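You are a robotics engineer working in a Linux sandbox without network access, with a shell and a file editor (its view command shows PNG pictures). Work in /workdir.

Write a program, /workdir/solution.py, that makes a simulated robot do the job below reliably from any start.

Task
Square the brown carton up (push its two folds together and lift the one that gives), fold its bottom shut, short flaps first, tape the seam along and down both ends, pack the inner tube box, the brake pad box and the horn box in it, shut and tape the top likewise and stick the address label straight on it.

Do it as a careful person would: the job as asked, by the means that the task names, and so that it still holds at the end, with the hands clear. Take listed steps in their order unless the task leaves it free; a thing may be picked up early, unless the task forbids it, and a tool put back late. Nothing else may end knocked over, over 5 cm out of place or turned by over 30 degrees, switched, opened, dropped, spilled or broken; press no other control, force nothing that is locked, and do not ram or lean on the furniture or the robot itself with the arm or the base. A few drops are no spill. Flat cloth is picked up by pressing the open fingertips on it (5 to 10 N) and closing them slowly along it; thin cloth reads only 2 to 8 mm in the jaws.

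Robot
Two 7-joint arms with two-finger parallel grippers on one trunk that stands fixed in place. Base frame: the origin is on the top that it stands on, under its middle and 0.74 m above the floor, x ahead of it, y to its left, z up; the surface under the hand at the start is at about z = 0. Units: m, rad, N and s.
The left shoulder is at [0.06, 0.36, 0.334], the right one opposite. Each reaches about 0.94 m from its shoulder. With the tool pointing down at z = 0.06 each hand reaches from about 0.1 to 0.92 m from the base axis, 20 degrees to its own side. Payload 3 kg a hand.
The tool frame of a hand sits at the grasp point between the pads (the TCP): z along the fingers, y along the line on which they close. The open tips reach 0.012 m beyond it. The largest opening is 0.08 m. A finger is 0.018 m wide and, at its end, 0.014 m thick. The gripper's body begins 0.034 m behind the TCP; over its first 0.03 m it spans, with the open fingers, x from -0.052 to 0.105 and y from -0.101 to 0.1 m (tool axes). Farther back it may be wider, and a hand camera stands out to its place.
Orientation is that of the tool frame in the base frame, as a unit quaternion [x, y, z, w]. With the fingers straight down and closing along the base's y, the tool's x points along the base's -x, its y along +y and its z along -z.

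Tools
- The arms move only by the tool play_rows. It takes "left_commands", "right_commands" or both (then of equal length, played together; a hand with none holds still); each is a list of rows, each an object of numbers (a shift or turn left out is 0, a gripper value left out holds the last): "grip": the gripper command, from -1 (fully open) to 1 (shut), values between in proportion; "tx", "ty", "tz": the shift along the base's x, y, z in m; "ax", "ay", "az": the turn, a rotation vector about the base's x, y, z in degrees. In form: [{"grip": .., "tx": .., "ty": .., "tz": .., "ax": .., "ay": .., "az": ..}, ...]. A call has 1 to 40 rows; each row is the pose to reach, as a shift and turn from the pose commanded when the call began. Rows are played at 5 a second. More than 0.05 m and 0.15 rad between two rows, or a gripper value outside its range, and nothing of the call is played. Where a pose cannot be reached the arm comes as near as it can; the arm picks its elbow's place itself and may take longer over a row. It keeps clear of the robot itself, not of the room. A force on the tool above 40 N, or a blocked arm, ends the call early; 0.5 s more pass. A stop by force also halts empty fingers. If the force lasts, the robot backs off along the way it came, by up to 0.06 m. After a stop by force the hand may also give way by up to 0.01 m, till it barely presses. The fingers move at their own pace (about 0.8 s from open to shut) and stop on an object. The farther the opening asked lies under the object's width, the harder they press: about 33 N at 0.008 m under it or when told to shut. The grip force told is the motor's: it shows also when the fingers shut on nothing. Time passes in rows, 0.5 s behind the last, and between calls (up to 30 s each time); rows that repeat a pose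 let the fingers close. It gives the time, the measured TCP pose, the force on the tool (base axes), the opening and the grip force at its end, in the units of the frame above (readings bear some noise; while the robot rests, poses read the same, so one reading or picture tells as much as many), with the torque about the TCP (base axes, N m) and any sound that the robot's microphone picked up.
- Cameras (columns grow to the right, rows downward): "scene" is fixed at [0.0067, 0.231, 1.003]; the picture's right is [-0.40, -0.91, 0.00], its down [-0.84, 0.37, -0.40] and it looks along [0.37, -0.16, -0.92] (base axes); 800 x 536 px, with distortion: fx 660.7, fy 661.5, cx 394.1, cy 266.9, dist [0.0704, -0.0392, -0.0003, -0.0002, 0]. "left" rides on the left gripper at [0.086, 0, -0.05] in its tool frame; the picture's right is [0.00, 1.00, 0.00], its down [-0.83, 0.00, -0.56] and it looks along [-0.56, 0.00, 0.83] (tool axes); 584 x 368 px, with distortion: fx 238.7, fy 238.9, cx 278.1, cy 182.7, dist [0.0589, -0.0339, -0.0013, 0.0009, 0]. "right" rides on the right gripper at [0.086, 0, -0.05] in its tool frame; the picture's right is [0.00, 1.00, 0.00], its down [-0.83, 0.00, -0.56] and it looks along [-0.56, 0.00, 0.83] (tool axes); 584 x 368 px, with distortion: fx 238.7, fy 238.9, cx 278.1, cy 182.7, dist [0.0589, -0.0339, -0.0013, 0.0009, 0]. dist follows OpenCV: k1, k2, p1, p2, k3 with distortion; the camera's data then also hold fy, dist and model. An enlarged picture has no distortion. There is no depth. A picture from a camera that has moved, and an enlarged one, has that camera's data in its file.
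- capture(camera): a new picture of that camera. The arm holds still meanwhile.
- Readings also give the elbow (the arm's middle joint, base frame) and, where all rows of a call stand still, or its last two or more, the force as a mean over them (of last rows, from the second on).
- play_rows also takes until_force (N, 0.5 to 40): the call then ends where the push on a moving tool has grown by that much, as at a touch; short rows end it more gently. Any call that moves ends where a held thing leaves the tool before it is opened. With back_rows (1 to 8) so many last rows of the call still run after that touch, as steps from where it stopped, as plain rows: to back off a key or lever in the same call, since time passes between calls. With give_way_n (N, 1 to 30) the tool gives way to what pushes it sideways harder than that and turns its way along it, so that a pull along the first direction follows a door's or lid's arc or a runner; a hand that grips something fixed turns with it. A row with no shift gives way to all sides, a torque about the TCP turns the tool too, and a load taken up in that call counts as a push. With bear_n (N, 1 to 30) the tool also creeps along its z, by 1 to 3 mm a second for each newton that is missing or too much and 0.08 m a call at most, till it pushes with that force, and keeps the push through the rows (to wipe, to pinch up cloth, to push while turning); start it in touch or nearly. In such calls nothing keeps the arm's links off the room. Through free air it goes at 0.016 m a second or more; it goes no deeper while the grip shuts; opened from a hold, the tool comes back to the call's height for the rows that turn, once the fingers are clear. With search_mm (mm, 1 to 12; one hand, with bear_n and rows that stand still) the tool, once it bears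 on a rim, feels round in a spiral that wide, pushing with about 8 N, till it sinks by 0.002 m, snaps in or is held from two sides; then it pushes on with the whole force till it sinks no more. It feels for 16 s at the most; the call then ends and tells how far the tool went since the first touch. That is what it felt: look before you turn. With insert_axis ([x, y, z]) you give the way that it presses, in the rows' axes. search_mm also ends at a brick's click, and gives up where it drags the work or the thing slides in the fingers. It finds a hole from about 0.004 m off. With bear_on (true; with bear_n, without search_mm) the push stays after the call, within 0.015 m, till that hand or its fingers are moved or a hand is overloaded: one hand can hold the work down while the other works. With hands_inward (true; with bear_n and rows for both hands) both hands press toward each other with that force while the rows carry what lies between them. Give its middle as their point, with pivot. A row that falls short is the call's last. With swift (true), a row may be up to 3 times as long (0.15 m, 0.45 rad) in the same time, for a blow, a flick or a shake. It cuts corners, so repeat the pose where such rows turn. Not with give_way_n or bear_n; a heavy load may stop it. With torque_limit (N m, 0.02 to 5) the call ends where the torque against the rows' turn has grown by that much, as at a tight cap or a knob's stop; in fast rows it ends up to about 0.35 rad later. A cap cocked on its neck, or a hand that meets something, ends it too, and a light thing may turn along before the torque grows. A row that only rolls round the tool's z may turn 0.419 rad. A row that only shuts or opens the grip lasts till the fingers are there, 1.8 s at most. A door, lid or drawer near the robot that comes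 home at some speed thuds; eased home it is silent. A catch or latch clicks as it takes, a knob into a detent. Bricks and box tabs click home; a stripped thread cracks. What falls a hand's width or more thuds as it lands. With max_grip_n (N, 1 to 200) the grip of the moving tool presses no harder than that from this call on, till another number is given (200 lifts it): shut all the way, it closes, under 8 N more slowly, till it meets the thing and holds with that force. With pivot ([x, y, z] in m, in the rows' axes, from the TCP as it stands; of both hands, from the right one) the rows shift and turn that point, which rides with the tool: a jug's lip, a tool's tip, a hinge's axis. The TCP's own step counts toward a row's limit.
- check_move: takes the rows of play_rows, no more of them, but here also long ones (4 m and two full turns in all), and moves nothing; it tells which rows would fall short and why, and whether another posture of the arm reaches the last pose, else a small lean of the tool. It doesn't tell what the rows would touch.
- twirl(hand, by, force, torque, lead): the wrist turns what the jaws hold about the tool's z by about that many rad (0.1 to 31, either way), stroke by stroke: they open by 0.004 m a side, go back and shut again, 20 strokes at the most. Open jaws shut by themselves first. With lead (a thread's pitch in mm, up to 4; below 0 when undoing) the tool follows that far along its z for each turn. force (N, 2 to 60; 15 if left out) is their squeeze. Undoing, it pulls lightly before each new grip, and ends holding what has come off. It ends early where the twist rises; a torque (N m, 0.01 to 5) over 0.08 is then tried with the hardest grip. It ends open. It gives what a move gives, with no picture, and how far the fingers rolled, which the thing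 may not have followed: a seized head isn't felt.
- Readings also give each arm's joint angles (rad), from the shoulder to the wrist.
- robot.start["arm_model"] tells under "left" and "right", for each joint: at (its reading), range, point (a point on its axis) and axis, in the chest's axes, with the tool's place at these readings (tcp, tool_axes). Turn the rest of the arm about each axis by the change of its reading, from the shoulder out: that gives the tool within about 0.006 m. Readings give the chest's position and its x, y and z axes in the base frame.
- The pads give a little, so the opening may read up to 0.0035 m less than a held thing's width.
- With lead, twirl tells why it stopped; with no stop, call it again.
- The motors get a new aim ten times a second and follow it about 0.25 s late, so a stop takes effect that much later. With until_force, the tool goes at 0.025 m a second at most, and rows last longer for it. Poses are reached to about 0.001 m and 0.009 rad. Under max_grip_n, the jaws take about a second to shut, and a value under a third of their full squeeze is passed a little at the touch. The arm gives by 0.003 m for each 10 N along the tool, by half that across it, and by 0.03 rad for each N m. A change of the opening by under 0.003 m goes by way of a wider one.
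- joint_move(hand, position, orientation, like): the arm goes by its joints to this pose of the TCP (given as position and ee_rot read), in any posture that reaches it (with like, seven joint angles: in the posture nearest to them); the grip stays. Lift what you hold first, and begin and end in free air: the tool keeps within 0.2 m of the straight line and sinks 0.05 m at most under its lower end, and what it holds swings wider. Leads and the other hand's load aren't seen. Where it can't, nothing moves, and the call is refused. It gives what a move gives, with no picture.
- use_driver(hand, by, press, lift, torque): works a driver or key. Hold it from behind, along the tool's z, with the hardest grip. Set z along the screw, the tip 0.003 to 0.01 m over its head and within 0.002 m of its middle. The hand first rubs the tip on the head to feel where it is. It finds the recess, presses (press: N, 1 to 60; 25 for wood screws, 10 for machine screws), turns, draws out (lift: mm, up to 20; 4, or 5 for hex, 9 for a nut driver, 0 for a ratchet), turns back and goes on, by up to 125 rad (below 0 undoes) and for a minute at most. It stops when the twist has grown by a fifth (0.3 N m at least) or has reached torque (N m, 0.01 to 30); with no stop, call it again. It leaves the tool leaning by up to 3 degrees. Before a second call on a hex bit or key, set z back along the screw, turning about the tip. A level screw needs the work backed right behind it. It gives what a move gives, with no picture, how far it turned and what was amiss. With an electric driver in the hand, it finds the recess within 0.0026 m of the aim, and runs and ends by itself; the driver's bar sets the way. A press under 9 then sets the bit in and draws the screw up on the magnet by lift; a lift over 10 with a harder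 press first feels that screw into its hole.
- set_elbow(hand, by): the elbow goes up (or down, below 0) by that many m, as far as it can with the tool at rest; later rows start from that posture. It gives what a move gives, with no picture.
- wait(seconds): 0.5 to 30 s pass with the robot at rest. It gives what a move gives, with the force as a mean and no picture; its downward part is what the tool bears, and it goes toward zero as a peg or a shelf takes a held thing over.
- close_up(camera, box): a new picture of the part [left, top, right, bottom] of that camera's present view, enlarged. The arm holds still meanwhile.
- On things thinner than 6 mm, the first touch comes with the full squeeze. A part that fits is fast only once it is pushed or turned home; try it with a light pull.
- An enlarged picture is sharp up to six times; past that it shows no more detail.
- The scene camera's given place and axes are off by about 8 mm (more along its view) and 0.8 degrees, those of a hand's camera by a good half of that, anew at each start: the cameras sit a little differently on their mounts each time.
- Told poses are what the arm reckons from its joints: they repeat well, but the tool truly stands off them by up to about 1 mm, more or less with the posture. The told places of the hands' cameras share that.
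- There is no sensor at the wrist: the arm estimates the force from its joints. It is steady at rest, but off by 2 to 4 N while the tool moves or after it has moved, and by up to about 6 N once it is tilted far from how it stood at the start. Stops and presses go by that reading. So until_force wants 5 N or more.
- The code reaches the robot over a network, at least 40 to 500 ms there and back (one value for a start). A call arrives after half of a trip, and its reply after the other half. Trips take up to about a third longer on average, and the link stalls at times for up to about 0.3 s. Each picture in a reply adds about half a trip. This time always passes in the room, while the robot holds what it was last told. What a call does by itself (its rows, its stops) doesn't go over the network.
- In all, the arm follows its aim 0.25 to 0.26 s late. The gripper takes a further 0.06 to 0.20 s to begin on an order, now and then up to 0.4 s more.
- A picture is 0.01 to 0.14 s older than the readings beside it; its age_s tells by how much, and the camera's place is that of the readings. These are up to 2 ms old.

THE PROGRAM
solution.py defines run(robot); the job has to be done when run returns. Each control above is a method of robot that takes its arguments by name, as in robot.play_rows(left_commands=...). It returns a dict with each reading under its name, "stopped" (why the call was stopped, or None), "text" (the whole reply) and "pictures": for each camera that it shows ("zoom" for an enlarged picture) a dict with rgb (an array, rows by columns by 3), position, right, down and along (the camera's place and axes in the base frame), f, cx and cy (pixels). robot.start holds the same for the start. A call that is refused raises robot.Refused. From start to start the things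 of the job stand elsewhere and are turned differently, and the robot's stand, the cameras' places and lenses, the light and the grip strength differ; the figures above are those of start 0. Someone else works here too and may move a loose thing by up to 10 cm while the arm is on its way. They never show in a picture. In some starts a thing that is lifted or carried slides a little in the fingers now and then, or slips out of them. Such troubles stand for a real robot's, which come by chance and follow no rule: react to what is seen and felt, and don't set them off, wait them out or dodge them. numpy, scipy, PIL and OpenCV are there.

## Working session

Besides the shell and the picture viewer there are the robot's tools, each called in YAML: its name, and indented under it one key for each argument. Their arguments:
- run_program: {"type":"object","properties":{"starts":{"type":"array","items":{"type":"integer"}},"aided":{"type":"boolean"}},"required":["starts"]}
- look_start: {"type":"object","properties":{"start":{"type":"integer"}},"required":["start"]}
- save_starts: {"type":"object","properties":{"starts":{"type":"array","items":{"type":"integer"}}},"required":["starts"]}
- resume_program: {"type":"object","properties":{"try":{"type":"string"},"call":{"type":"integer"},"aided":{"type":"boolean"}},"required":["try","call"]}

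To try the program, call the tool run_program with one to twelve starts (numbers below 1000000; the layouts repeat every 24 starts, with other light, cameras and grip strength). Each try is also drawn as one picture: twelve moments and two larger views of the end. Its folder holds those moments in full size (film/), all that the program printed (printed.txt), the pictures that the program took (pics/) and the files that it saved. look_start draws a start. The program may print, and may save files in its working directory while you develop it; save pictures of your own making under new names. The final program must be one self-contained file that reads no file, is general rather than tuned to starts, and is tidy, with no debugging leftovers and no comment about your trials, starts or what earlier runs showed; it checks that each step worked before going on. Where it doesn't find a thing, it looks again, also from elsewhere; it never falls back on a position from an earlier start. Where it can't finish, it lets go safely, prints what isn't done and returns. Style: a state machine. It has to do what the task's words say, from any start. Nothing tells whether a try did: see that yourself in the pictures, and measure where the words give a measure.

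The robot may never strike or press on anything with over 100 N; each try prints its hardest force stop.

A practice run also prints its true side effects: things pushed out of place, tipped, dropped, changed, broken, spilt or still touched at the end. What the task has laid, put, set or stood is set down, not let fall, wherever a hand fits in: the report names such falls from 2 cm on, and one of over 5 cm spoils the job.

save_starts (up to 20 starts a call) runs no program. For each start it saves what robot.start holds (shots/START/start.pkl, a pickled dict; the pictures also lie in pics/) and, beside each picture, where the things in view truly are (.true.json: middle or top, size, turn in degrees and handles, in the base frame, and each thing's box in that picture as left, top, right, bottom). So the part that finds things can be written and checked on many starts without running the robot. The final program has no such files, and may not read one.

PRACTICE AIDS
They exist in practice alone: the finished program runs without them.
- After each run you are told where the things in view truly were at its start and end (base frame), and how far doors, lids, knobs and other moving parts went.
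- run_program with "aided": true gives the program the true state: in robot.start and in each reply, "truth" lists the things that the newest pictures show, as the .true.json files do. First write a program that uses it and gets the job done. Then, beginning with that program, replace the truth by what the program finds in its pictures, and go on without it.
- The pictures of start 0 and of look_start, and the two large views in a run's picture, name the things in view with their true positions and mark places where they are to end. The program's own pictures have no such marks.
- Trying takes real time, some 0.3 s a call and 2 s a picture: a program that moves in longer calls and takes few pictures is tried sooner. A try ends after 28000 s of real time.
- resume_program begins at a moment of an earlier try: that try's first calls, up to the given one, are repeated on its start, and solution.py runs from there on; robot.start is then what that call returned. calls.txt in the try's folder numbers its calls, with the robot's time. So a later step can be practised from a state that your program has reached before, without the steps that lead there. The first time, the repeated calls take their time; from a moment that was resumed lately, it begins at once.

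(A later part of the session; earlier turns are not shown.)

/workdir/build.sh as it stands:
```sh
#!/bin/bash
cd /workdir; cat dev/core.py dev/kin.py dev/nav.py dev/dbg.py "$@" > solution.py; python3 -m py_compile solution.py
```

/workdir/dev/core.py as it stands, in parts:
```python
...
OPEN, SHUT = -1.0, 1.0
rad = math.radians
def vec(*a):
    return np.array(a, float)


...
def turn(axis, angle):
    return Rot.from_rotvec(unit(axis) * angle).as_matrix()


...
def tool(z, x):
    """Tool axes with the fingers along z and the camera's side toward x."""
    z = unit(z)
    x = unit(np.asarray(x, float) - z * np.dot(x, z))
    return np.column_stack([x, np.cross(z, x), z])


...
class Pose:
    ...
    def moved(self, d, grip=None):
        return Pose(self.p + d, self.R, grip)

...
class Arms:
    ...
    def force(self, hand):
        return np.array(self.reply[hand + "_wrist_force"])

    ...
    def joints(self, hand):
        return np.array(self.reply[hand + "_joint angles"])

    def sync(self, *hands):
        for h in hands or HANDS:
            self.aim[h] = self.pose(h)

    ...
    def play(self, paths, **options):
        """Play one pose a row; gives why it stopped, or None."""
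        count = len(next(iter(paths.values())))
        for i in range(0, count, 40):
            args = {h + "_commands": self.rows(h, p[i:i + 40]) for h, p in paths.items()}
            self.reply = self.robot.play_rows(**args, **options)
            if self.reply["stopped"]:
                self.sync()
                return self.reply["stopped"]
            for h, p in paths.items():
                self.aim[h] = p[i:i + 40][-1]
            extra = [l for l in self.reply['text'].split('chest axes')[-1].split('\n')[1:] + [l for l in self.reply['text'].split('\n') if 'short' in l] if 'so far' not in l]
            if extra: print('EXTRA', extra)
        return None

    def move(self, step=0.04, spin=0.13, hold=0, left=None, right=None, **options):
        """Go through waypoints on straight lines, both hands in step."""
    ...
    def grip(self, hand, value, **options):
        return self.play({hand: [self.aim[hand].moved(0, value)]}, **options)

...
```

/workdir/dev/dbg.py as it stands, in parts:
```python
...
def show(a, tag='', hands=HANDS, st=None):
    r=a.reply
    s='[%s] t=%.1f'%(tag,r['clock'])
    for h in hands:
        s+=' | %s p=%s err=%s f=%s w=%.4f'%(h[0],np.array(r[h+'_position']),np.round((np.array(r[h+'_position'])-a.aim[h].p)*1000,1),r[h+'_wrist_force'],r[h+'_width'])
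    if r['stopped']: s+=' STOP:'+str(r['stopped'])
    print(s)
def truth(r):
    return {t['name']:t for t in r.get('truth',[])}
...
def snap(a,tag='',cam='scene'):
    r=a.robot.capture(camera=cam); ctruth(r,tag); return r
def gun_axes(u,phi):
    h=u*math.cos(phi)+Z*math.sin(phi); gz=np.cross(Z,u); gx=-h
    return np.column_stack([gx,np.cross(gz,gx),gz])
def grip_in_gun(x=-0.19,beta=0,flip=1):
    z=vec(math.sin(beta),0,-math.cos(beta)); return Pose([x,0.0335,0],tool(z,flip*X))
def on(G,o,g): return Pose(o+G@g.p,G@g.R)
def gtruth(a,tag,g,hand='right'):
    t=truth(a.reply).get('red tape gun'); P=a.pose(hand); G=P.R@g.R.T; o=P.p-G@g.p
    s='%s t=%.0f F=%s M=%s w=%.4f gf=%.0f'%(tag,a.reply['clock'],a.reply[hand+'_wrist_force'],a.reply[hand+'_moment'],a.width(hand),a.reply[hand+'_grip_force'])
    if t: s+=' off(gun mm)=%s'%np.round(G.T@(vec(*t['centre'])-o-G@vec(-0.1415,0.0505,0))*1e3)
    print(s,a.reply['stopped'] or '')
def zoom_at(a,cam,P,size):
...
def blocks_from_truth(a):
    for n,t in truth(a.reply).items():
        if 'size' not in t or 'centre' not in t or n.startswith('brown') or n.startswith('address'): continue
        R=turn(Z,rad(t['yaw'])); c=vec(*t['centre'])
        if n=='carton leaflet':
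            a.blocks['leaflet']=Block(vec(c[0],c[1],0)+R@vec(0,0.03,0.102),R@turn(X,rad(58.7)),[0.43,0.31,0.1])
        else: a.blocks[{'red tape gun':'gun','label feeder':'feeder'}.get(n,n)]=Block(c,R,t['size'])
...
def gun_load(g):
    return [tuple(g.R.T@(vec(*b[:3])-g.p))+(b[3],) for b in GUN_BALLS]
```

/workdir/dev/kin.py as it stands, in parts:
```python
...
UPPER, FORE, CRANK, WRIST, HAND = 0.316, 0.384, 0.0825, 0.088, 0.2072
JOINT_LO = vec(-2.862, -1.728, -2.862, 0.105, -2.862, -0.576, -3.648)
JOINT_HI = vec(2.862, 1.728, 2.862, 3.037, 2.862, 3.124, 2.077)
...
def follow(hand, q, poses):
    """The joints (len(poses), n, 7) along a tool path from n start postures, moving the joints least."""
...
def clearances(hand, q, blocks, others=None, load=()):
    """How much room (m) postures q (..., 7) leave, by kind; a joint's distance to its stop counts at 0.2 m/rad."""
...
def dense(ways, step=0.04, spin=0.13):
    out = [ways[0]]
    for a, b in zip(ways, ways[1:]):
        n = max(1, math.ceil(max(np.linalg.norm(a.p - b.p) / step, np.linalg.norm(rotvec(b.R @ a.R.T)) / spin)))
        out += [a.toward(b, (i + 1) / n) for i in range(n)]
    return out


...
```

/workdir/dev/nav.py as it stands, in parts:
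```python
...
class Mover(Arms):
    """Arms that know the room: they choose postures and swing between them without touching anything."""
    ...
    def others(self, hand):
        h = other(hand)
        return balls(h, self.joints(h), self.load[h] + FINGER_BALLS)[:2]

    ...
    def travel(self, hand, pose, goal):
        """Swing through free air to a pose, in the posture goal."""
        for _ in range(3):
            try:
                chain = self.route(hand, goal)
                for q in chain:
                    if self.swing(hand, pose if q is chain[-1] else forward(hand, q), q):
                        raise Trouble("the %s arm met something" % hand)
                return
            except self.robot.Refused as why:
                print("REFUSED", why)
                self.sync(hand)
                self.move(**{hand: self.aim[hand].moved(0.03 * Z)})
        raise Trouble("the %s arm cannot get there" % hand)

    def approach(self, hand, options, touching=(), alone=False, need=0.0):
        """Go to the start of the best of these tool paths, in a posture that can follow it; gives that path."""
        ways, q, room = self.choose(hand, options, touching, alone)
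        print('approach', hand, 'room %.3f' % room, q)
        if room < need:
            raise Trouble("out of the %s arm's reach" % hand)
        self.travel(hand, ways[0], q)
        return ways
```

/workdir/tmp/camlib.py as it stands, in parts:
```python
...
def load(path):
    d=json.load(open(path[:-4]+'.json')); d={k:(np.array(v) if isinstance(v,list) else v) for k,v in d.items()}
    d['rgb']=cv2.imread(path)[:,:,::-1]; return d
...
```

View /workdir/start0/pics/000_scene.png

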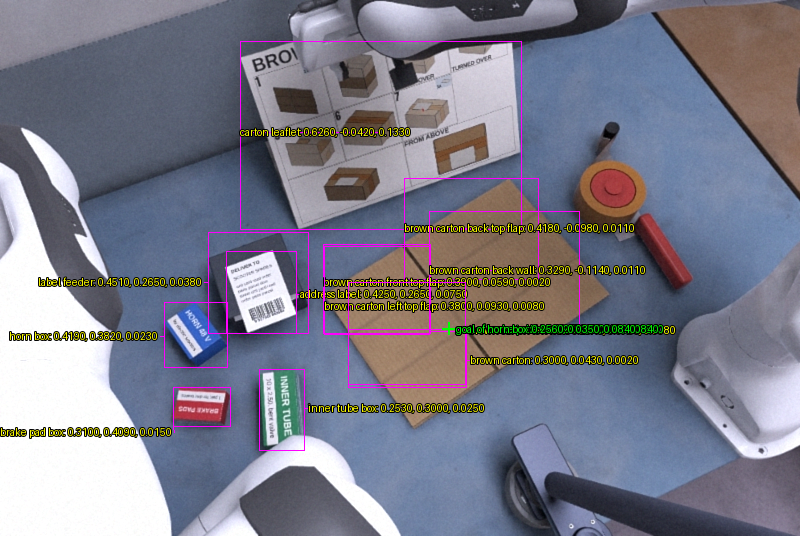

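```bash
cd /workdir; cat tmp/s3.py tmp/s4.py; cat dev/e6.py; cat shots/23/pics/000_scene.true.json | head -c 5000; ls runs/013_start23 runs/003_start0/pics
```

```text
exec(open('/workdir/solution.py').read())
for name,c,yaw in [(0,(0.334,-0.341),-1),(1,(0.312,-0.344),-20),(10,(0.371,-0.185),1),(21,(0.335,-0.399),14),(22,(0.334,-0.393),-23),(23,(0.279,-0.175),-13),(12,(0.328,-0.4),28),('x',(0.28,-0.36),0)]:
    G=turn(Z,rad(yaw)); o=vec(*c,0.029)+G@vec(0.1415,-0.0505,0)
    out=[]
    for flip in (-1,1):
      for beta in (-30,-15,0,15,30):
        P=on(G,o,grip_in_gun(-0.19,rad(beta),flip))
        q,room=rate_starts('right',[P.moved(-0.05*P.R[:,2]),P,P.moved(0.05*Z+0.05*X)],{})
        nat=(q[:,5]>0.1) if len(q) else []
        out.append('%4.0f/%4.0f'%(1e3*room[nat].max() if np.any(nat) else -99,1e3*room.max() if len(q) else -99))
    print(name,' '.join(out))
exec(open('/workdir/solution.py').read())
def tape_path(c,u,top,g):
    L=0.131
    W=[(-L-0.03,top-0.055,95),(-L,top+0.012,95),(-0.06,top+0.012,85),(0.06,top+0.012,70),(L,top+0.012,40),(L+0.02,top-0.055,30)]
    return [on(gun_axes(u,rad(f)),vec(c[0],c[1],z)+u*s,g) for s,z,f in W]
def leaf(x): return Block(vec(x+0.03,0,0.102),turn(Z,rad(-90))@turn(X,rad(58.7)),[0.8,0.31,0.1])
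B={'leaf':leaf(0.585)}
for beta,x in ((-25,-0.225),(-15,-0.21),(0,-0.19),(20,-0.2)):
  for flip in (1,-1):
    g=grip_in_gun(x,rad(beta),flip); out=[]
    for c in ((0.22,0.0),(0.26,0.0),(0.3,0.0),(0.26,-0.06),(0.26,0.06)):
        row=[]
        for psi in (-90,-102):
            u=turn(Z,rad(psi))@X; v=[]
            for top in (0.105,0.185):
                q,room=rate_starts('right',tape_path(c,u,top,g),B,None,gun_load(g)); v.append(room.max() if len(q) else -0.099)
            row.append('%3.0f'%(1e3*max(-0.099,min(v))))
        out.append('/'.join(row))
    print(beta,flip,'   '.join(out))
import pickle
def run(robot):
    a=Arms(robot); rng=np.random.default_rng(1); log=[]
    a.move(left=Pose([0.35,0.6,0.45],a.aim['left'].R))
    for k in range(70):
        h='right'
        p=rng.uniform([0.15,-0.6,0.13],[0.44,0.15,0.45])
        R=Rot.from_rotvec(rng.normal(0,0.5,3)*[1,1,2]).as_matrix()@tool(-Z,-X)
        if (p-0.25*R[:,2])[2]<0.25 or p[2]-0.11*np.hypot(R[2,0],R[2,1])<0.1: continue
        if (p-0.25*R[:,2])[0]>0.55: continue
        q0=a.joints(h); s=a.pose(h); a.sync()
        goal=Pose(p,R)
        n=math.ceil(max(np.linalg.norm(p-s.p)/0.04,np.linalg.norm(rotvec(R@s.R.T))/0.13))
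        path=[s.toward(goal,(i+1)/n) for i in range(n)]
        a.reply=robot.play_rows(right_commands=a.rows(h,path))
        e=a.pose(h)
        log.append(dict(q0=q0,q1=a.joints(h),path=[(x.p,x.R) for x in [s]+path],end=(e.p,e.R),keys={k:v for k,v in a.reply.items() if isinstance(v,str) and k!='text'},t=a.reply['clock']))
        if k%10==0:
            a.reply=robot.wait(seconds=3); print(np.abs(a.joints(h)-log[-1]['q1']).max())
    pickle.dump(log,open('log.pkl','wb'))
{"time_s": 0.0, "things": [{"name": "brown carton", "centre": [0.24, 0.208, 0.002], "size": [0.23, 0.101, 0.004], "yaw": -79.0, "tilt": 0, "foot_top_z": [0.0, 0.004]}, {"name": "inner tube box", "centre": [0.432, 0.603, 0.025], "size": [0.105, 0.052, 0.05], "yaw": -115.0, "tilt": 0, "foot_top_z": [0.0, 0.05], "box": [301, 160, 335, 205]}, {"name": "brown carton inside", "top": [0.196, 0.199, 0.084], "size": [0.218, 0.148], "yaw": -79.0}, {"name": "brake pad box", "centre": [0.185, 0.534, 0.015], "size": [0.07, 0.046, 0.03], "yaw": -157.0, "tilt": 0, "foot_top_z": [0.0, 0.03], "box": [256, 232, 267, 252]}, {"name": "horn box", "centre": [0.372, 0.449, 0.023], "size": [0.075, 0.055, 0.045], "yaw": -98.0, "tilt": 0, "foot_top_z": [0.0, 0.045], "box": [322, 201, 363, 243]}, {"name": "address label", "centre": [0.482, 0.434, 0.075], "size": [0.076, 0.114, 0.0], "yaw": -89.0, "tilt": 0, "foot_top_z": [0.075, 0.076], "box": [353, 167, 414, 202]}, {"name": "carton leaflet", "centre": [0.601, 0.129, 0.133], "size": [0.42, 0.193, 0.265], "yaw": -92.0, "tilt": 0, "foot_top_z": [0.0, 0.265], "box": [423, 84, 688, 327]}, {"name": "brown carton back top flap", "centre": [0.361, 0.069, 0.011], "handles": [[0.392, 0.075, 0.011]], "moves": "turns", "axis": [-0.19, 0.98, 0.0], "pivot": [0.321, 0.061, 0.011], "now": 0.0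, "shut_open": [90.0, 0.0], "box": [415, 283, 549, 363]}, {"name": "label feeder", "centre": [0.508, 0.435, 0.038], "size": [0.12, 0.118, 0.075], "yaw": -89.0, "tilt": 0, "foot_top_z": [0.0, 0.075], "box": [357, 160, 429, 226]}, {"name": "brown carton back wall", "centre": [0.271, 0.051, 0.011], "moves": "turns", "axis": [-0.98, -0.19, 0.0], "pivot": [0.294, -0.062, 0.009], "now": 178.0, "shut_open": [90.0, 0.0], "box": [381, 307, 533, 410]}, {"name": "brown carton front top flap", "centre": [0.33, 0.226, 0.002], "handles": [[0.361, 0.232, 0.002]], "moves": "turns", "axis": [0.19, -0.98, 0.0], "pivot": [0.29, 0.218, 0.002], "now": 0.0, "shut_open": [90.0, 0.0], "box": [412, 284, 434, 308]}, {"name": "red tape gun", "centre": [0.279, -0.175, 0.029], "size": [0.307, 0.125, 0.058], "yaw": -13.0, "tilt": 0, "foot_top_z": [0.0, 0.058], "handles": [[0.184, -0.171, 0.029]], "box": [506, 374, 696, 513]}, {"name": "brown carton left top flap", "centre": [0.319, 0.26, 0.008], "handles": [[0.351, 0.266, 0.008]], "moves": "turns", "axis": [-0.19, 0.98, -0.03], "pivot": [0.279, 0.252, 0.008], "now": 0.0, "shut_open": [90.0, 0.0], "box": [344, 256, 433, 308]}]}runs/003_start0/pics:
000_left.json
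000_left.png
000_right.json
000_right.png
000_scene.json
000_scene.png
001_zoom.json
001_zoom.png
002_zoom.json
002_zoom.png
003_zoom.json
003_zoom.png
004_zoom.json
004_zoom.png
006_right.json
006_right.png
007_zoom.json
007_zoom.png
008_zoom.json
008_zoom.png
009_zoom.json
009_zoom.png

runs/013_start23:
calls.txt
film
film.png
pics
printed.txt
solution.py
```

```bash
cd /workdir; python3 -c "
import pickle,glob
for f in glob.glob('runs/*/log.pkl'):
    L=pickle.load(open(f,'rb'))
    seen=set()
    for l in L:
        for k,v in l['keys'].items():
            if k not in seen: seen.add(k); print(repr(k),'->',v[:300])
"; cat runs/013_start23/printed.txt | cut -c1-300; cat runs/013_start23/calls.txt | cut -c1-200; python3 -c "
import json
for s in range(24):
    T={t['name']:t for t in json.load(open('/workdir/shots/%d/pics/000_scene.true.json'%s))['things']}
    for c in ('left','right'):
        for t in json.load(open('/workdir/shots/%d/pics/000_%s.true.json'%(s,c)))['things']: T.setdefault(t['name'],t)
    f=lambda n:('%.2f,%5.2f,%4d'%(T[n]['centre'][0],T[n]['centre'][1],T[n]['yaw'])) if n in T else '      -       '
    print('%2d'%s,' | '.join(f(n) for n in ('brown carton','red tape gun','inner tube box','brake pad box','horn box','label feeder','carton leaflet')))
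"
```

```text
'right hand out of reach, approached as far as the arm can' -> row 8 (row 8: joint 4 at its end (1 is at the shoulder); short by 0.017 m and 0.087 rad)
approach right room 0.009 [-0.065  0.153  0.989  2.676  2.808 -0.401 -1.688]
[at] t=5.9 | r p=[ 0.228 -0.181  0.028] err=[-0.  -0.4 -0.7] f=[1.1, 1.5, -1.9] w=0.0801
shut t=7 F=[-0.7, 0.8, -0.5] M=[0.01, -0.39, -0.17] w=0.0219 gf=40 off(gun mm)=[-0.  1.  1.] 
lift t=9 F=[0.6, 1.3, -4.9] M=[-0.11, 0.6, -0.09] w=0.0219 gf=40 off(gun mm)=[-1.  0.  1.] 
lift t=11 F=[0.0, 0.4, -4.7] M=[0.17, 0.26, 0.01] w=0.0219 gf=39 off(gun mm)=[0. 0. 0.] 
approach right room 0.013 [0.197 0.651 0.644 1.787 0.737 1.947 0.632]
REFUSED it found no way there; nothing moved
REFUSED it found no way there; nothing moved
EXTRA ['right hand out of reach, approached as far as the arm can: row 1 (row 1: joint 5, 6 at its end (1 is at the shoulder); short by 0.031 m and 0.0 rad)']
REFUSED it found no way there; nothing moved
EXTRA ['right hand out of reach, approached as far as the arm can: row 1 (row 1: joint 5, 6 at its end (1 is at the shoulder); short by 0.029 m and 0.0 rad)']
Traceback (most recent call last):
  File "solution.py", line 493, in run
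    a.approach('right',[[on(gun_axes(u,rad(f)),vec(0.28,y,z),g) for f,y,z in ((80,0.08,0.1),(80,0.08,0.02),(80,-0.02,0.02),(130,-0.02,0.02))]])
    ~~~~~~~~~~^^^^^^^^^^^^^^^^^^^^^^^^^^^^^^^^^^^^^^^^^^^^^^^^^^^^^^^^^^^^^^^^^^^^^^^^^^^^^^^^^^^^^^^^^^^^^^^^^^^^^^^^^^^^^^^^^^^^^^^^^^^^^^^^^
  File "solution.py", line 429, in approach
    self.travel(hand, ways[0], q)
    ~~~~~~~~~~~^^^^^^^^^^^^^^^^^^
  File "solution.py", line 421, in travel
    raise Trouble("the %s arm cannot get there" % hand)
<run_path>.Trouble: the right arm cannot get there
1 4.7 s joint_move
2 5.9 s play_rows
3 7.3 s play_rows
4 9.1 s play_rows
5 11.2 s play_rows
6 13.1 s play_rows
7 15.3 s play_rows
8 16.8 s play_rows
 0 0.30, 0.04, -80 |       -        | 0.25, 0.30, 164 | 0.31, 0.41,  62 | 0.42, 0.38,-165 | 0.45, 0.27, -91 | 0.63,-0.04, -92
 1 0.32, 0.05, -82 | 0.31,-0.34, -20 | 0.20, 0.26, 113 | 0.26, 0.42, -81 | 0.36, 0.39,-123 | 0.54, 0.22, -72 | 0.60,-0.15, -87
 2 0.30, 0.02, -88 |       -        | 0.18, 0.21,-145 | 0.28, 0.46,-141 | 0.32, 0.30,  -7 | 0.51, 0.22, -77 | 0.64,-0.09, -91
 3 0.30, 0.06, -88 |       -        | 0.28, 0.29,  77 | 0.27, 0.43,  58 | 0.42, 0.41, -41 | 0.49, 0.23, -89 | 0.61,-0.17, -89
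 4       -        |       -        | 0.20, 0.15, 132 | 0.33, 0.36, 130 | 0.34, 0.23, 101 | 0.48, 0.23, -63 | 0.64,-0.19, -91
 5 0.29, 0.12, -79 |       -        | 0.24, 0.32, 150 | 0.35, 0.33, -76 | 0.43, 0.47,  77 | 0.47, 0.33, -98 | 0.57,-0.06, -91
 6 0.25, 0.00,-105 |       -        | 0.26, 0.24, 161 | 0.36, 0.41,-118 | 0.23, 0.34,  -3 | 0.40, 0.24, -90 | 0.64,-0.12, -90
 7 0.30, 0.01, -71 |       -        | 0.20, 0.25, 152 | 0.26, 0.41,  88 | 0.33, 0.24,  73 | 0.53, 0.21, -74 | 0.62,-0.11, -84
 8 0.25, 0.02, -67 |       -        | 0.43, 0.43,-132 | 0.34, 0.26, 108 | 0.20, 0.27,  44 | 0.48, 0.25, -96 | 0.63,-0.04, -89
 9 0.27, 0.00, -95 |       -        | 0.17, 0.23, -87 | 0.30, 0.24, -68 | 0.37, 0.43, 175 | 0.49, 0.28,-112 | 0.59,-0.05, -89
10 0.28, 0.25, -75 | 0.37,-0.18,   1 | 0.40, 0.62,  35 | 0.13, 0.59,-128 | 0.25, 0.43, -35 | 0.51, 0.46,-103 | 0.60, 0.12, -96
11 0.22, 0.22,-106 |       -        | 0.22, 0.44, -64 | 0.40, 0.58, -33 | 0.35, 0.45, 123 | 0.52, 0.43, -89 | 0.58, 0.03,-101
12 0.37, 0.02, -94 |       -        | 0.28, 0.28,   4 | 0.23, 0.38,-121 | 0.39, 0.42,-157 | 0.53, 0.24, -87 | 0.63,-0.07, -89
13 0.29, 0.05, -99 |       -        | 0.26, 0.23,  -3 | 0.28, 0.35, -73 | 0.37, 0.22,-179 | 0.50, 0.27, -75 | 0.63,-0.07, -90
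14 0.30, 0.17, -64 |       -        | 0.29, 0.39,-109 | 0.19, 0.53,-124 | 0.38, 0.53, -36 | 0.53, 0.35, -89 | 0.63, 0.03, -91
15 0.26, 0.09,-107 |       -        | 0.24, 0.33, -42 | 0.29, 0.52,  43 | 0.40, 0.32,-157 | 0.53, 0.29, -98 | 0.62,-0.07, -93
16 0.37, 0.03, -95 |       -        | 0.28, 0.23, -55 | 0.28, 0.36, 159 | 0.42, 0.42, 179 | 0.49, 0.24, -88 | 0.63,-0.06, -86
17 0.28, 0.20, -68 | 0.34,-0.17, -19 | 0.25, 0.64,-137 | 0.46, 0.62, -22 | 0.30, 0.43,  50 | 0.45, 0.45,-105 | 0.63, 0.13, -88
18 0.35, 0.22,-104 |       -        | 0.28, 0.48,  73 | 0.25, 0.62, 160 | 0.37, 0.59, -92 |       -        | 0.62, 0.04, -92
19       -        |       -        | 0.34, 0.23,-155 | 0.16, 0.22, -19 | 0.32, 0.35,  38 | 0.52, 0.24, -75 | 0.62,-0.08, -92
20 0.24, 0.23, -64 |       -        | 0.23, 0.42,-167 | 0.29, 0.53, 178 | 0.34, 0.62,  80 | 0.46, 0.45,-103 | 0.60, 0.14, -98
21 0.28, 0.07, -79 | 0.34,-0.40,  14 | 0.31, 0.42,-114 | 0.04, 0.23,  60 | 0.29, 0.26,  36 | 0.51, 0.26,-123 | 0.62,-0.07, -89
22 0.22, 0.06, -85 | 0.33,-0.39, -23 | 0.18, 0.25, 149 | 0.30, 0.38, 116 | 0.35, 0.23, 169 | 0.52, 0.25,-103 | 0.64,-0.06, -90
23 0.24, 0.21, -79 | 0.28,-0.17, -13 | 0.43, 0.60,-115 | 0.18, 0.53,-157 | 0.37, 0.45, -98 | 0.51, 0.43, -89 | 0.60, 0.13, -92
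```

```bash
cd /workdir; python3 - <<'E'
import re
s=open('dev/core.py').read()
old=s[s.index("            for h, p in paths.items():\n                self.aim[h] = p[i:i + 40][-1]"):s.index("        return None\n\n    def move")]
new='''            short = [key for key in self.reply if "out of reach" in key]
            if short:
                print("SHORT", short[0][:10], self.reply[short[0]])
                self.sync(*paths)
                return short[0]
            for h, p in paths.items():
                self.aim[h] = p[i:i + 40][-1]
'''
s=s.replace(old,new); open('dev/core.py','w').write(s)
s=open('dev/kin.py').read()
s=s.replace("-2.862, -0.576, -3.648","-2.862, -0.2, -3.648"); open('dev/kin.py','w').write(s)
E
cat > dev/e5.py <<'E'
def run(robot):
    a=Mover(robot); blocks_from_truth(a)
    t=truth(a.reply)['red tape gun']
    G=turn(Z,rad(t['yaw'])); o=vec(*t['centre'])+G@vec(0.1415,-0.0505,0)
    g=grip_in_gun(-0.215,rad(-20),-1)
    P=on(G,o,g); u=-Y
    w=a.approach('right',[[P.moved(-0.06*P.R[:,2]),P,P.moved(0.1*Z+0.05*X)]],touching=['gun'])
    a.move(right=P); show(a,'at',['right'])
    a.grip('right',SHUT); gtruth(a,'shut',g)
    a.move(right=P.moved(0.03*Z),step=0.01,hold=3); gtruth(a,'lift',g)
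    a.move(right=P.moved(0.1*Z+0.05*X),step=0.02,hold=3); gtruth(a,'lift',g)
    del a.blocks['gun']; a.load['right']=gun_load(g)
    x=0.29
    a.approach('right',[[on(gun_axes(u,rad(f)),vec(x,y,z),g) for f,y,z in ((80,0.14,0.1),(80,0.14,0.02),(80,0.03,0.02),(130,0.03,0.02))]])
    gtruth(a,'up',g); print(a.joints('right'))
    snap(a); gtruth(a,'up',g)
    a.grip('left',SHUT)
    w=a.approach('left',[[Pose([0.27,0.33,z],tool(-Z,xx)) for z in (0.15,0.015)] for xx in (X,-X,-Y)])
    a.move(left=w[0].moved(-0.11*Z))
    a.move(left=w[1].moved(-0.015*Z),step=0.005,until_force=15); show(a,'hold',['left'])
    for z in (0.04,0.028,0.026,0.024,0.022,0.020,0.018,0.016,0.014):
        a.move(right=on(gun_axes(u,rad(80)),vec(x,0.14,z),g),step=0.02,hold=3); gtruth(a,'z%.3f'%z,g)
        if a.force('right')[2]>6: break
    zoom_at(a,'scene',[x,0.12,0.04],0.25)
    for y in (0.135,0.13,0.11,0.08,0.05):
        a.move(right=on(gun_axes(u,rad(80)),vec(x,y,z),g),step=0.005,hold=3); gtruth(a,'y%.3f'%y,g)
    zoom_at(a,'scene',[x,0.1,0.04],0.25)
    snap(a,cam='right')
    print(a.reply['text'])
    print([t for t in a.reply['truth'] if 'tape' in t['name']])
E
./build.sh dev/e5.py
```

```text
(no output)
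```

run_program:
  starts: [10]
  aided: true

```text
start 10: the program crashed; ended at 10 s after 5 calls; force stops 0; side effects: pc gun is still touched; picture: runs/014_start10/film.png
truly, at the start (base frame, m): brown carton middle [0.275, 0.25, 0.002], turned -75.0 degrees; inner tube box middle [0.397, 0.621, 0.025], turned 35.0 degrees; brown carton inside top [0.232, 0.239, 0.084], turned -75.0 degrees; brake pad box middle [0.128, 0.59, 0.015], turned -128.0 degrees; horn box middle [0.249, 0.434, 0.023], turned -35.0 degrees; address label middle [0.48, 0.462, 0.075], turned -103.0 degrees; carton leaflet middle [0.602, 0.119, 0.133], turned -96.0 degrees; brown carton back top flap middle [0.405, 0.119, 0.011], turned to 0.0 degrees (shut 90.0, open 0.0); brown carton back wall middle [0.317, 0.096, 0.011], turned to 178.0 degrees (shut 90.0, open 0.0); brown carton front top flap middle [0.364, 0.274, 0.002], turned to 0.0 degrees (shut 90.0, open 0.0); red tape gun middle [0.371, -0.185, 0.029], turned 1.0 degrees; brown carton left top flap middle [0.351, 0.307, 0.008], turned to 0.0 degrees (shut 90.0, open 0.0); brown carton right bottom flap middle [0.241, 0.039, 0.005], turned to -0.0 degrees (shut 90.0, open 0.0); brown carton back bottom flap middle [0.228, 0.072, 0.011], turned to 0.0 degrees (shut 90.0, open 0.0); brown carton left wall middle [0.266, 0.284, 0.008], turned to 2.0 degrees (shut 90.0, open 0.0); label feeder middle [0.505, 0.456, 0.038], turned -103.0 degrees
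truly, at the end (base frame, m): brown carton middle [0.275, 0.25, 0.002], turned -75.0 degrees; inner tube box middle [0.397, 0.621, 0.025], turned 35.0 degrees; brown carton inside top [0.232, 0.239, 0.084], turned -75.0 degrees; brake pad box middle [0.128, 0.59, 0.015], turned -128.0 degrees; horn box middle [0.249, 0.434, 0.023], turned -35.0 degrees; address label middle [0.48, 0.462, 0.075], turned -103.0 degrees; red tape gun middle [0.415, -0.185, 0.098], turned 1.0 degrees; brown carton right bottom flap middle [0.241, 0.039, 0.005], turned to -0.0 degrees (shut 90.0, open 0.0); brown carton right wall middle [0.326, 0.062, 0.005], turned to 2.0 degrees (shut 90.0, open 0.0); brown carton right top flap middle [0.41, 0.084, 0.005], turned to -0.0 degrees (shut 90.0, open 0.0); brown carton back bottom flap middle [0.228, 0.072, 0.011], turned to 0.0 degrees (shut 90.0, open 0.0); brown carton back wall middle [0.317, 0.096, 0.011], turned to 178.0 degrees (shut 90.0, open 0.0); brown carton back top flap middle [0.405, 0.119, 0.011], turned to 0.0 degrees (shut 90.0, open 0.0); carton leaflet middle [0.602, 0.119, 0.133], turned -96.0 degrees
truly, parts that move: brown carton back top flap turns from 90 (shut) to 0 (open) degrees: 0 at the start, 0 to 0 on the way, 0 at the end; brown carton back wall turns from 90 (shut) to 0 (open) degrees: 178 at the start, 178 to 178 on the way, 178 at the end; brown carton front top flap turns from 90 (shut) to 0 (open) degrees: 0 at the start, 0 to 0 on the way, 0 at the end; brown carton left top flap turns from 90 (shut) to 0 (open) degrees: 0 at the start, 0 to 0 on the way, 0 at the end; brown carton right bottom flap turns from 90 (shut) to 0 (open) degrees: -0 at the start, -0 to -0 on the way, -0 at the end; brown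 carton back bottom flap turns from 90 (shut) to 0 (open) degrees: 0 at the start, 0 to 0 on the way, 0 at the end; brown carton left wall turns from 90 (shut) to 0 (open) degrees: 2 at the start, 2 to 2 on the way, 2 at the end; brown carton front bottom flap turns from 90 (shut) to 0 (open) degrees: 0 at the start, 0 to 0 on the way, 0 at the end
approach right room 0.044 [ 1.008  0.015 -0.506  2.813  0.28   0.646  0.232]
[at] t=3.8 | r p=[ 0.298 -0.203  0.029] err=[-0.2 -0.1  0.4] f=[-0.9, -0.9, 1.1] w=0.0802
shut t=5 F=[-1.7, 1.3, 1.3] M=[-0.13, -0.46, 0.16] w=0.0220 gf=28 off(gun mm)=[ 1.  0. -1.] 
lift t=7 F=[-1.2, -0.3, -3.5] M=[-0.04, 0.38, -0.04] w=0.0220 gf=28 off(gun mm)=[ -0.   0. -10.] 
lift t=10 F=[-1.5, 0.6, -3.8] M=[-0.06, 0.31, -0.05] w=0.0220 gf=28 off(gun mm)=[ -5.   1. -31.] 
approach right room -0.004 [0.628 0.821 0.206 1.486 1.148 2.341 0.712]
Traceback (most recent call last):
  File "solution.py", line 496, in run
    a.approach('right',[[on(gun_axes(u,rad(f)),vec(x,y,z),g) for f,y,z in ((80,0.14,0.1),(80,0.14,0.02),(80,0.03,0.02),(130,0.03,0.02))]])
    ~~~~~~~~~~^^^^^^^^^^^^^^^^^^^^^^^^^^^^^^^^^^^^^^^^^^^^^^^^^^^^^^^^^^^^^^^^^^^^^^^^^^^^^^^^^^^^^^^^^^^^^^^^^^^^^^^^^^^^^^^^^^^^^^^^^^^^
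  File "solution.py", line 431, in approach
    raise Trouble("out of the %s arm's reach" % hand)
<run_path>.Trouble: out of the right arm's reach
```

```bash
cd /workdir; python3 - <<'E'
s=open('dev/nav.py').read()
s=s.replace("""        print('approach', hand, 'room %.3f' % room, q)
""","""        if q is not None: why(self, hand, ways, q, touching, alone)
""")
s=s.replace("except self.robot.Refused as why:\n                print(\"REFUSED\", why)","except self.robot.Refused as refusal:\n                print(\"REFUSED\", refusal)")
open('dev/nav.py','w').write(s)
open('dev/dbg.py','a').write('''def why(a,hand,ways,q,touching=(),alone=False):
    Q=follow(hand,q[None],dense(ways))[:,0]
    room=clearances(hand,Q,{n:b for n,b in a.blocks.items() if n not in touching},None if alone else a.others(hand),a.load[hand])
    k=sorted(room,key=lambda n:room[n].min())[:3]
    print('approach',hand,np.round(q,2),' '.join('%s %.0f@%d/%d'%(n,1e3*room[n].min(),room[n].argmin(),len(Q)) for n in k))
''')
E
sed -i 's/g=grip_in_gun(-0.215,rad(-20),-1)/g=grip_in_gun(-0.187,rad(-12),-1); g.p[2]=0.002/; s/x=0.29/x=0.26/; s/(130,0.03,0.02))\]\])/(110,0.03,0.02))]],need=-0.01)/' dev/e5.py; ./build.sh dev/e5.py
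```

```text
(no output)
```

run_program:
  starts: [10]
  aided: true

```text
start 10: the program crashed; ended at 17 s after 9 calls; force stops 0; side effects: pc gun is still touched; picture: runs/015_start10/film.png
truly, at the start (base frame, m): brown carton middle [0.275, 0.25, 0.002], turned -75.0 degrees; inner tube box middle [0.397, 0.621, 0.025], turned 35.0 degrees; brown carton inside top [0.232, 0.239, 0.084], turned -75.0 degrees; brake pad box middle [0.128, 0.59, 0.015], turned -128.0 degrees; horn box middle [0.249, 0.434, 0.023], turned -35.0 degrees; address label middle [0.48, 0.462, 0.075], turned -103.0 degrees; carton leaflet middle [0.602, 0.119, 0.133], turned -96.0 degrees; brown carton back top flap middle [0.405, 0.119, 0.011], turned to 0.0 degrees (shut 90.0, open 0.0); brown carton back wall middle [0.317, 0.096, 0.011], turned to 178.0 degrees (shut 90.0, open 0.0); brown carton front top flap middle [0.364, 0.274, 0.002], turned to 0.0 degrees (shut 90.0, open 0.0); red tape gun middle [0.371, -0.185, 0.029], turned 1.0 degrees; brown carton left top flap middle [0.351, 0.307, 0.008], turned to 0.0 degrees (shut 90.0, open 0.0); brown carton right bottom flap middle [0.241, 0.039, 0.005], turned to -0.0 degrees (shut 90.0, open 0.0); brown carton back bottom flap middle [0.228, 0.072, 0.011], turned to 0.0 degrees (shut 90.0, open 0.0); brown carton left wall middle [0.266, 0.284, 0.008], turned to 2.0 degrees (shut 90.0, open 0.0); label feeder middle [0.505, 0.456, 0.038], turned -103.0 degrees
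truly, at the end (base frame, m): brown carton middle [0.275, 0.25, 0.002], turned -75.0 degrees; inner tube box middle [0.397, 0.621, 0.025], turned 35.0 degrees; brown carton inside top [0.232, 0.239, 0.084], turned -75.0 degrees; brake pad box middle [0.128, 0.59, 0.015], turned -128.0 degrees; horn box middle [0.249, 0.434, 0.023], turned -35.0 degrees; address label middle [0.48, 0.462, 0.075], turned -103.0 degrees; red tape gun middle [0.26, 0.166, 0.247], turned 93.0 degrees; brown carton back wall middle [0.317, 0.096, 0.011], turned to 178.0 degrees (shut 90.0, open 0.0); brown carton back bottom flap middle [0.228, 0.072, 0.011], turned to 0.0 degrees (shut 90.0, open 0.0); brown carton right bottom flap middle [0.241, 0.039, 0.005], turned to -0.0 degrees (shut 90.0, open 0.0); brown carton front bottom flap middle [0.187, 0.227, 0.002], turned to 0.0 degrees (shut 90.0, open 0.0); brown carton back top flap middle [0.405, 0.119, 0.011], turned to 0.0 degrees (shut 90.0, open 0.0); brown carton left wall middle [0.266, 0.284, 0.008], turned to 2.0 degrees (shut 90.0, open 0.0); brown carton left bottom flap middle [0.182, 0.262, 0.008], turned to 0.0 degrees (shut 90.0, open 0.0); brown carton front top flap middle [0.364, 0.274, 0.002], turned to 0.0 degrees (shut 90.0, open 0.0); brown carton left top flap middle [0.351, 0.307, 0.008], turned to 0.0 degrees (shut 90.0, open 0.0)
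truly, parts that move: brown carton back top flap turns from 90 (shut) to 0 (open) degrees: 0 at the start, 0 to 0 on the way, 0 at the end; brown carton back wall turns from 90 (shut) to 0 (open) degrees: 178 at the start, 178 to 178 on the way, 178 at the end; brown carton front top flap turns from 90 (shut) to 0 (open) degrees: 0 at the start, 0 to 0 on the way, 0 at the end; brown carton left top flap turns from 90 (shut) to 0 (open) degrees: 0 at the start, 0 to 0 on the way, 0 at the end; brown carton right bottom flap turns from 90 (shut) to 0 (open) degrees: -0 at the start, -0 to -0 on the way, -0 at the end; brown carton back bottom flap turns from 90 (shut) to 0 (open) degrees: 0 at the start, 0 to 0 on the way, 0 at the end; brown carton left wall turns from 90 (shut) to 0 (open) degrees: 2 at the start, 2 to 2 on the way, 2 at the end; brown carton front bottom flap turns from 90 (shut) to 0 (open) degrees: 0 at the start, 0 to 0 on the way, 0 at the end
approach right [ 1.15 -0.02 -0.65  2.85  0.18  0.5   0.31] joints 38@0/6 self 79@2/6 table 98@2/6
[at] t=3.9 | r p=[ 0.326 -0.203  0.031] err=[-0.  -0.4 -0.4] f=[-0.7, 0.8, 0.6] w=0.0802
shut t=6 F=[-0.9, 1.2, 0.6] M=[-0.14, -0.33, -0.01] w=0.0220 gf=28 off(gun mm)=[0. 0. 0.] 
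lift t=7 F=[-1.0, 0.0, -3.5] M=[-0.01, 0.28, 0.03] w=0.0220 gf=28 off(gun mm)=[ 0. -0. -0.] 
lift t=10 F=[-1.5, 1.1, -4.3] M=[-0.2, 0.22, -0.01] w=0.0220 gf=28 off(gun mm)=[ 0.  0. -0.] 
approach right [0.75 0.75 0.09 1.57 1.1  2.24 0.59] leaflet 29@11/12 table 69@11/12 self 72@0/12
up t=15 F=[-1.8, -1.3, -4.4] M=[0.06, -0.27, -0.17] w=0.0220 gf=28 off(gun mm)=[ 0.  1. -0.] 
[0.773 0.75  0.059 1.566 1.11  2.253 0.586]
 C[0.275, 0.25, 0.002] yaw-75.0 tilt0 sz[0.23, 0.101, 0.004] bw=178 bBf=0 rBf=0 fBf=0 btf=0 lw=2 lBf=0 ftf=0 ltf=0
up t=15 F=[-1.8, -1.3, -4.4] M=[0.06, -0.27, -0.17] w=0.0220 gf=28 off(gun mm)=[ 0.  1. -0.] 
Traceback (most recent call last):
  File "solution.py", line 505, in run
    w=a.approach('left',[[Pose([0.27,0.33,z],tool(-Z,xx)) for z in (0.15,0.015)] for xx in (X,-X,-Y)])
  File "solution.py", line 431, in approach
    raise Trouble("out of the %s arm's reach" % hand)
<run_path>.Trouble: out of the left arm's reach
```

```bash
cd /workdir; python3 - <<'E'
s=open('dev/e5.py').read()
s=s.replace("w=a.approach('left',[[Pose([0.27,0.33,z],tool(-Z,xx)) for z in (0.15,0.015)] for xx in (X,-X,-Y)])","w=a.approach('left',[[Pose([0.3,0.3,z],tool(-Z+t,xx)) for z in (0.15,0.015)] for xx in (X,-X,-Y) for t in (0*X,-0.25*X,-0.25*Y-0.25*X)],need=-0.01)")
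open('dev/e5.py','w').write(s)
E
./build.sh dev/e5.py
```

```text
(no output)
```

run_program:
  starts: [10]
  aided: true

```text
start 10: the program crashed; ended at 17 s after 9 calls; force stops 0; side effects: pc gun is still touched; picture: runs/016_start10/film.png
truly, at the start (base frame, m): brown carton middle [0.275, 0.25, 0.002], turned -75.0 degrees; inner tube box middle [0.397, 0.621, 0.025], turned 35.0 degrees; brown carton inside top [0.232, 0.239, 0.084], turned -75.0 degrees; brake pad box middle [0.128, 0.59, 0.015], turned -128.0 degrees; horn box middle [0.249, 0.434, 0.023], turned -35.0 degrees; address label middle [0.48, 0.462, 0.075], turned -103.0 degrees; carton leaflet middle [0.602, 0.119, 0.133], turned -96.0 degrees; brown carton back top flap middle [0.405, 0.119, 0.011], turned to 0.0 degrees (shut 90.0, open 0.0); brown carton back wall middle [0.317, 0.096, 0.011], turned to 178.0 degrees (shut 90.0, open 0.0); brown carton front top flap middle [0.364, 0.274, 0.002], turned to 0.0 degrees (shut 90.0, open 0.0); red tape gun middle [0.371, -0.185, 0.029], turned 1.0 degrees; brown carton left top flap middle [0.351, 0.307, 0.008], turned to 0.0 degrees (shut 90.0, open 0.0); brown carton right bottom flap middle [0.241, 0.039, 0.005], turned to -0.0 degrees (shut 90.0, open 0.0); brown carton back bottom flap middle [0.228, 0.072, 0.011], turned to 0.0 degrees (shut 90.0, open 0.0); brown carton left wall middle [0.266, 0.284, 0.008], turned to 2.0 degrees (shut 90.0, open 0.0); label feeder middle [0.505, 0.456, 0.038], turned -103.0 degrees
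truly, at the end (base frame, m): brown carton middle [0.275, 0.25, 0.002], turned -75.0 degrees; inner tube box middle [0.397, 0.621, 0.025], turned 35.0 degrees; brown carton inside top [0.232, 0.239, 0.084], turned -75.0 degrees; brake pad box middle [0.128, 0.59, 0.015], turned -128.0 degrees; horn box middle [0.249, 0.434, 0.023], turned -35.0 degrees; address label middle [0.48, 0.462, 0.075], turned -103.0 degrees; red tape gun middle [0.26, 0.166, 0.247], turned 91.0 degrees; brown carton back wall middle [0.317, 0.096, 0.011], turned to 178.0 degrees (shut 90.0, open 0.0); brown carton back bottom flap middle [0.228, 0.072, 0.011], turned to 0.0 degrees (shut 90.0, open 0.0); brown carton right bottom flap middle [0.241, 0.039, 0.005], turned to -0.0 degrees (shut 90.0, open 0.0); brown carton front bottom flap middle [0.187, 0.227, 0.002], turned to 0.0 degrees (shut 90.0, open 0.0); brown carton back top flap middle [0.405, 0.119, 0.011], turned to 0.0 degrees (shut 90.0, open 0.0); brown carton left wall middle [0.266, 0.284, 0.008], turned to 2.0 degrees (shut 90.0, open 0.0); brown carton left bottom flap middle [0.182, 0.262, 0.008], turned to 0.0 degrees (shut 90.0, open 0.0); brown carton front top flap middle [0.364, 0.274, 0.002], turned to 0.0 degrees (shut 90.0, open 0.0); brown carton left top flap middle [0.351, 0.307, 0.008], turned to 0.0 degrees (shut 90.0, open 0.0)
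truly, parts that move: brown carton back top flap turns from 90 (shut) to 0 (open) degrees: 0 at the start, 0 to 0 on the way, 0 at the end; brown carton back wall turns from 90 (shut) to 0 (open) degrees: 178 at the start, 178 to 178 on the way, 178 at the end; brown carton front top flap turns from 90 (shut) to 0 (open) degrees: 0 at the start, 0 to 0 on the way, 0 at the end; brown carton left top flap turns from 90 (shut) to 0 (open) degrees: 0 at the start, 0 to 0 on the way, 0 at the end; brown carton right bottom flap turns from 90 (shut) to 0 (open) degrees: -0 at the start, -0 to -0 on the way, -0 at the end; brown carton back bottom flap turns from 90 (shut) to 0 (open) degrees: 0 at the start, 0 to 0 on the way, 0 at the end; brown carton left wall turns from 90 (shut) to 0 (open) degrees: 2 at the start, 2 to 2 on the way, 2 at the end; brown carton front bottom flap turns from 90 (shut) to 0 (open) degrees: 0 at the start, 0 to 0 on the way, 0 at the end
approach right [ 1.15 -0.02 -0.65  2.85  0.18  0.5   0.31] joints 38@0/6 self 79@2/6 table 98@2/6
[at] t=3.9 | r p=[ 0.326 -0.203  0.031] err=[-0.  -0.4 -0.4] f=[-0.7, 0.8, 0.6] w=0.0802
shut t=6 F=[-0.9, 1.2, 0.6] M=[-0.14, -0.33, -0.01] w=0.0220 gf=28 off(gun mm)=[0. 0. 0.] 
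lift t=7 F=[-1.0, 0.0, -3.5] M=[-0.01, 0.28, 0.03] w=0.0220 gf=28 off(gun mm)=[ 0. -0. -0.] 
lift t=10 F=[-1.5, 1.1, -4.3] M=[-0.2, 0.22, -0.01] w=0.0220 gf=28 off(gun mm)=[ 0.  0. -0.] 
approach right [0.75 0.75 0.09 1.57 1.1  2.24 0.59] leaflet 29@11/12 table 69@11/12 self 72@0/12
up t=15 F=[-1.5, -1.5, -4.9] M=[0.04, -0.24, -0.21] w=0.0220 gf=28 off(gun mm)=[ 0.  1. -1.] 
[0.78  0.744 0.049 1.569 1.112 2.251 0.581]
 C[0.275, 0.25, 0.002] yaw-75.0 tilt0 sz[0.23, 0.101, 0.004] bw=178 bBf=0 rBf=0 fBf=0 btf=0 lw=2 lBf=0 ftf=0 ltf=0
up t=15 F=[-1.5, -1.5, -4.9] M=[0.04, -0.24, -0.21] w=0.0220 gf=28 off(gun mm)=[ 0.  1. -1.] 
approach left [-0.56 -0.58  0.8   3.    0.82  1.01 -0.53] other arm -20@0/5 joints 6@1/5 horn box 14@4/5
Traceback (most recent call last):
  File "solution.py", line 505, in run
    w=a.approach('left',[[Pose([0.3,0.3,z],tool(-Z+t,xx)) for z in (0.15,0.015)] for xx in (X,-X,-Y) for t in (0*X,-0.25*X,-0.25*Y-0.25*X)],need=-0.01)
  File "solution.py", line 431, in approach
    raise Trouble("out of the %s arm's reach" % hand)
<run_path>.Trouble: out of the left arm's reach
```

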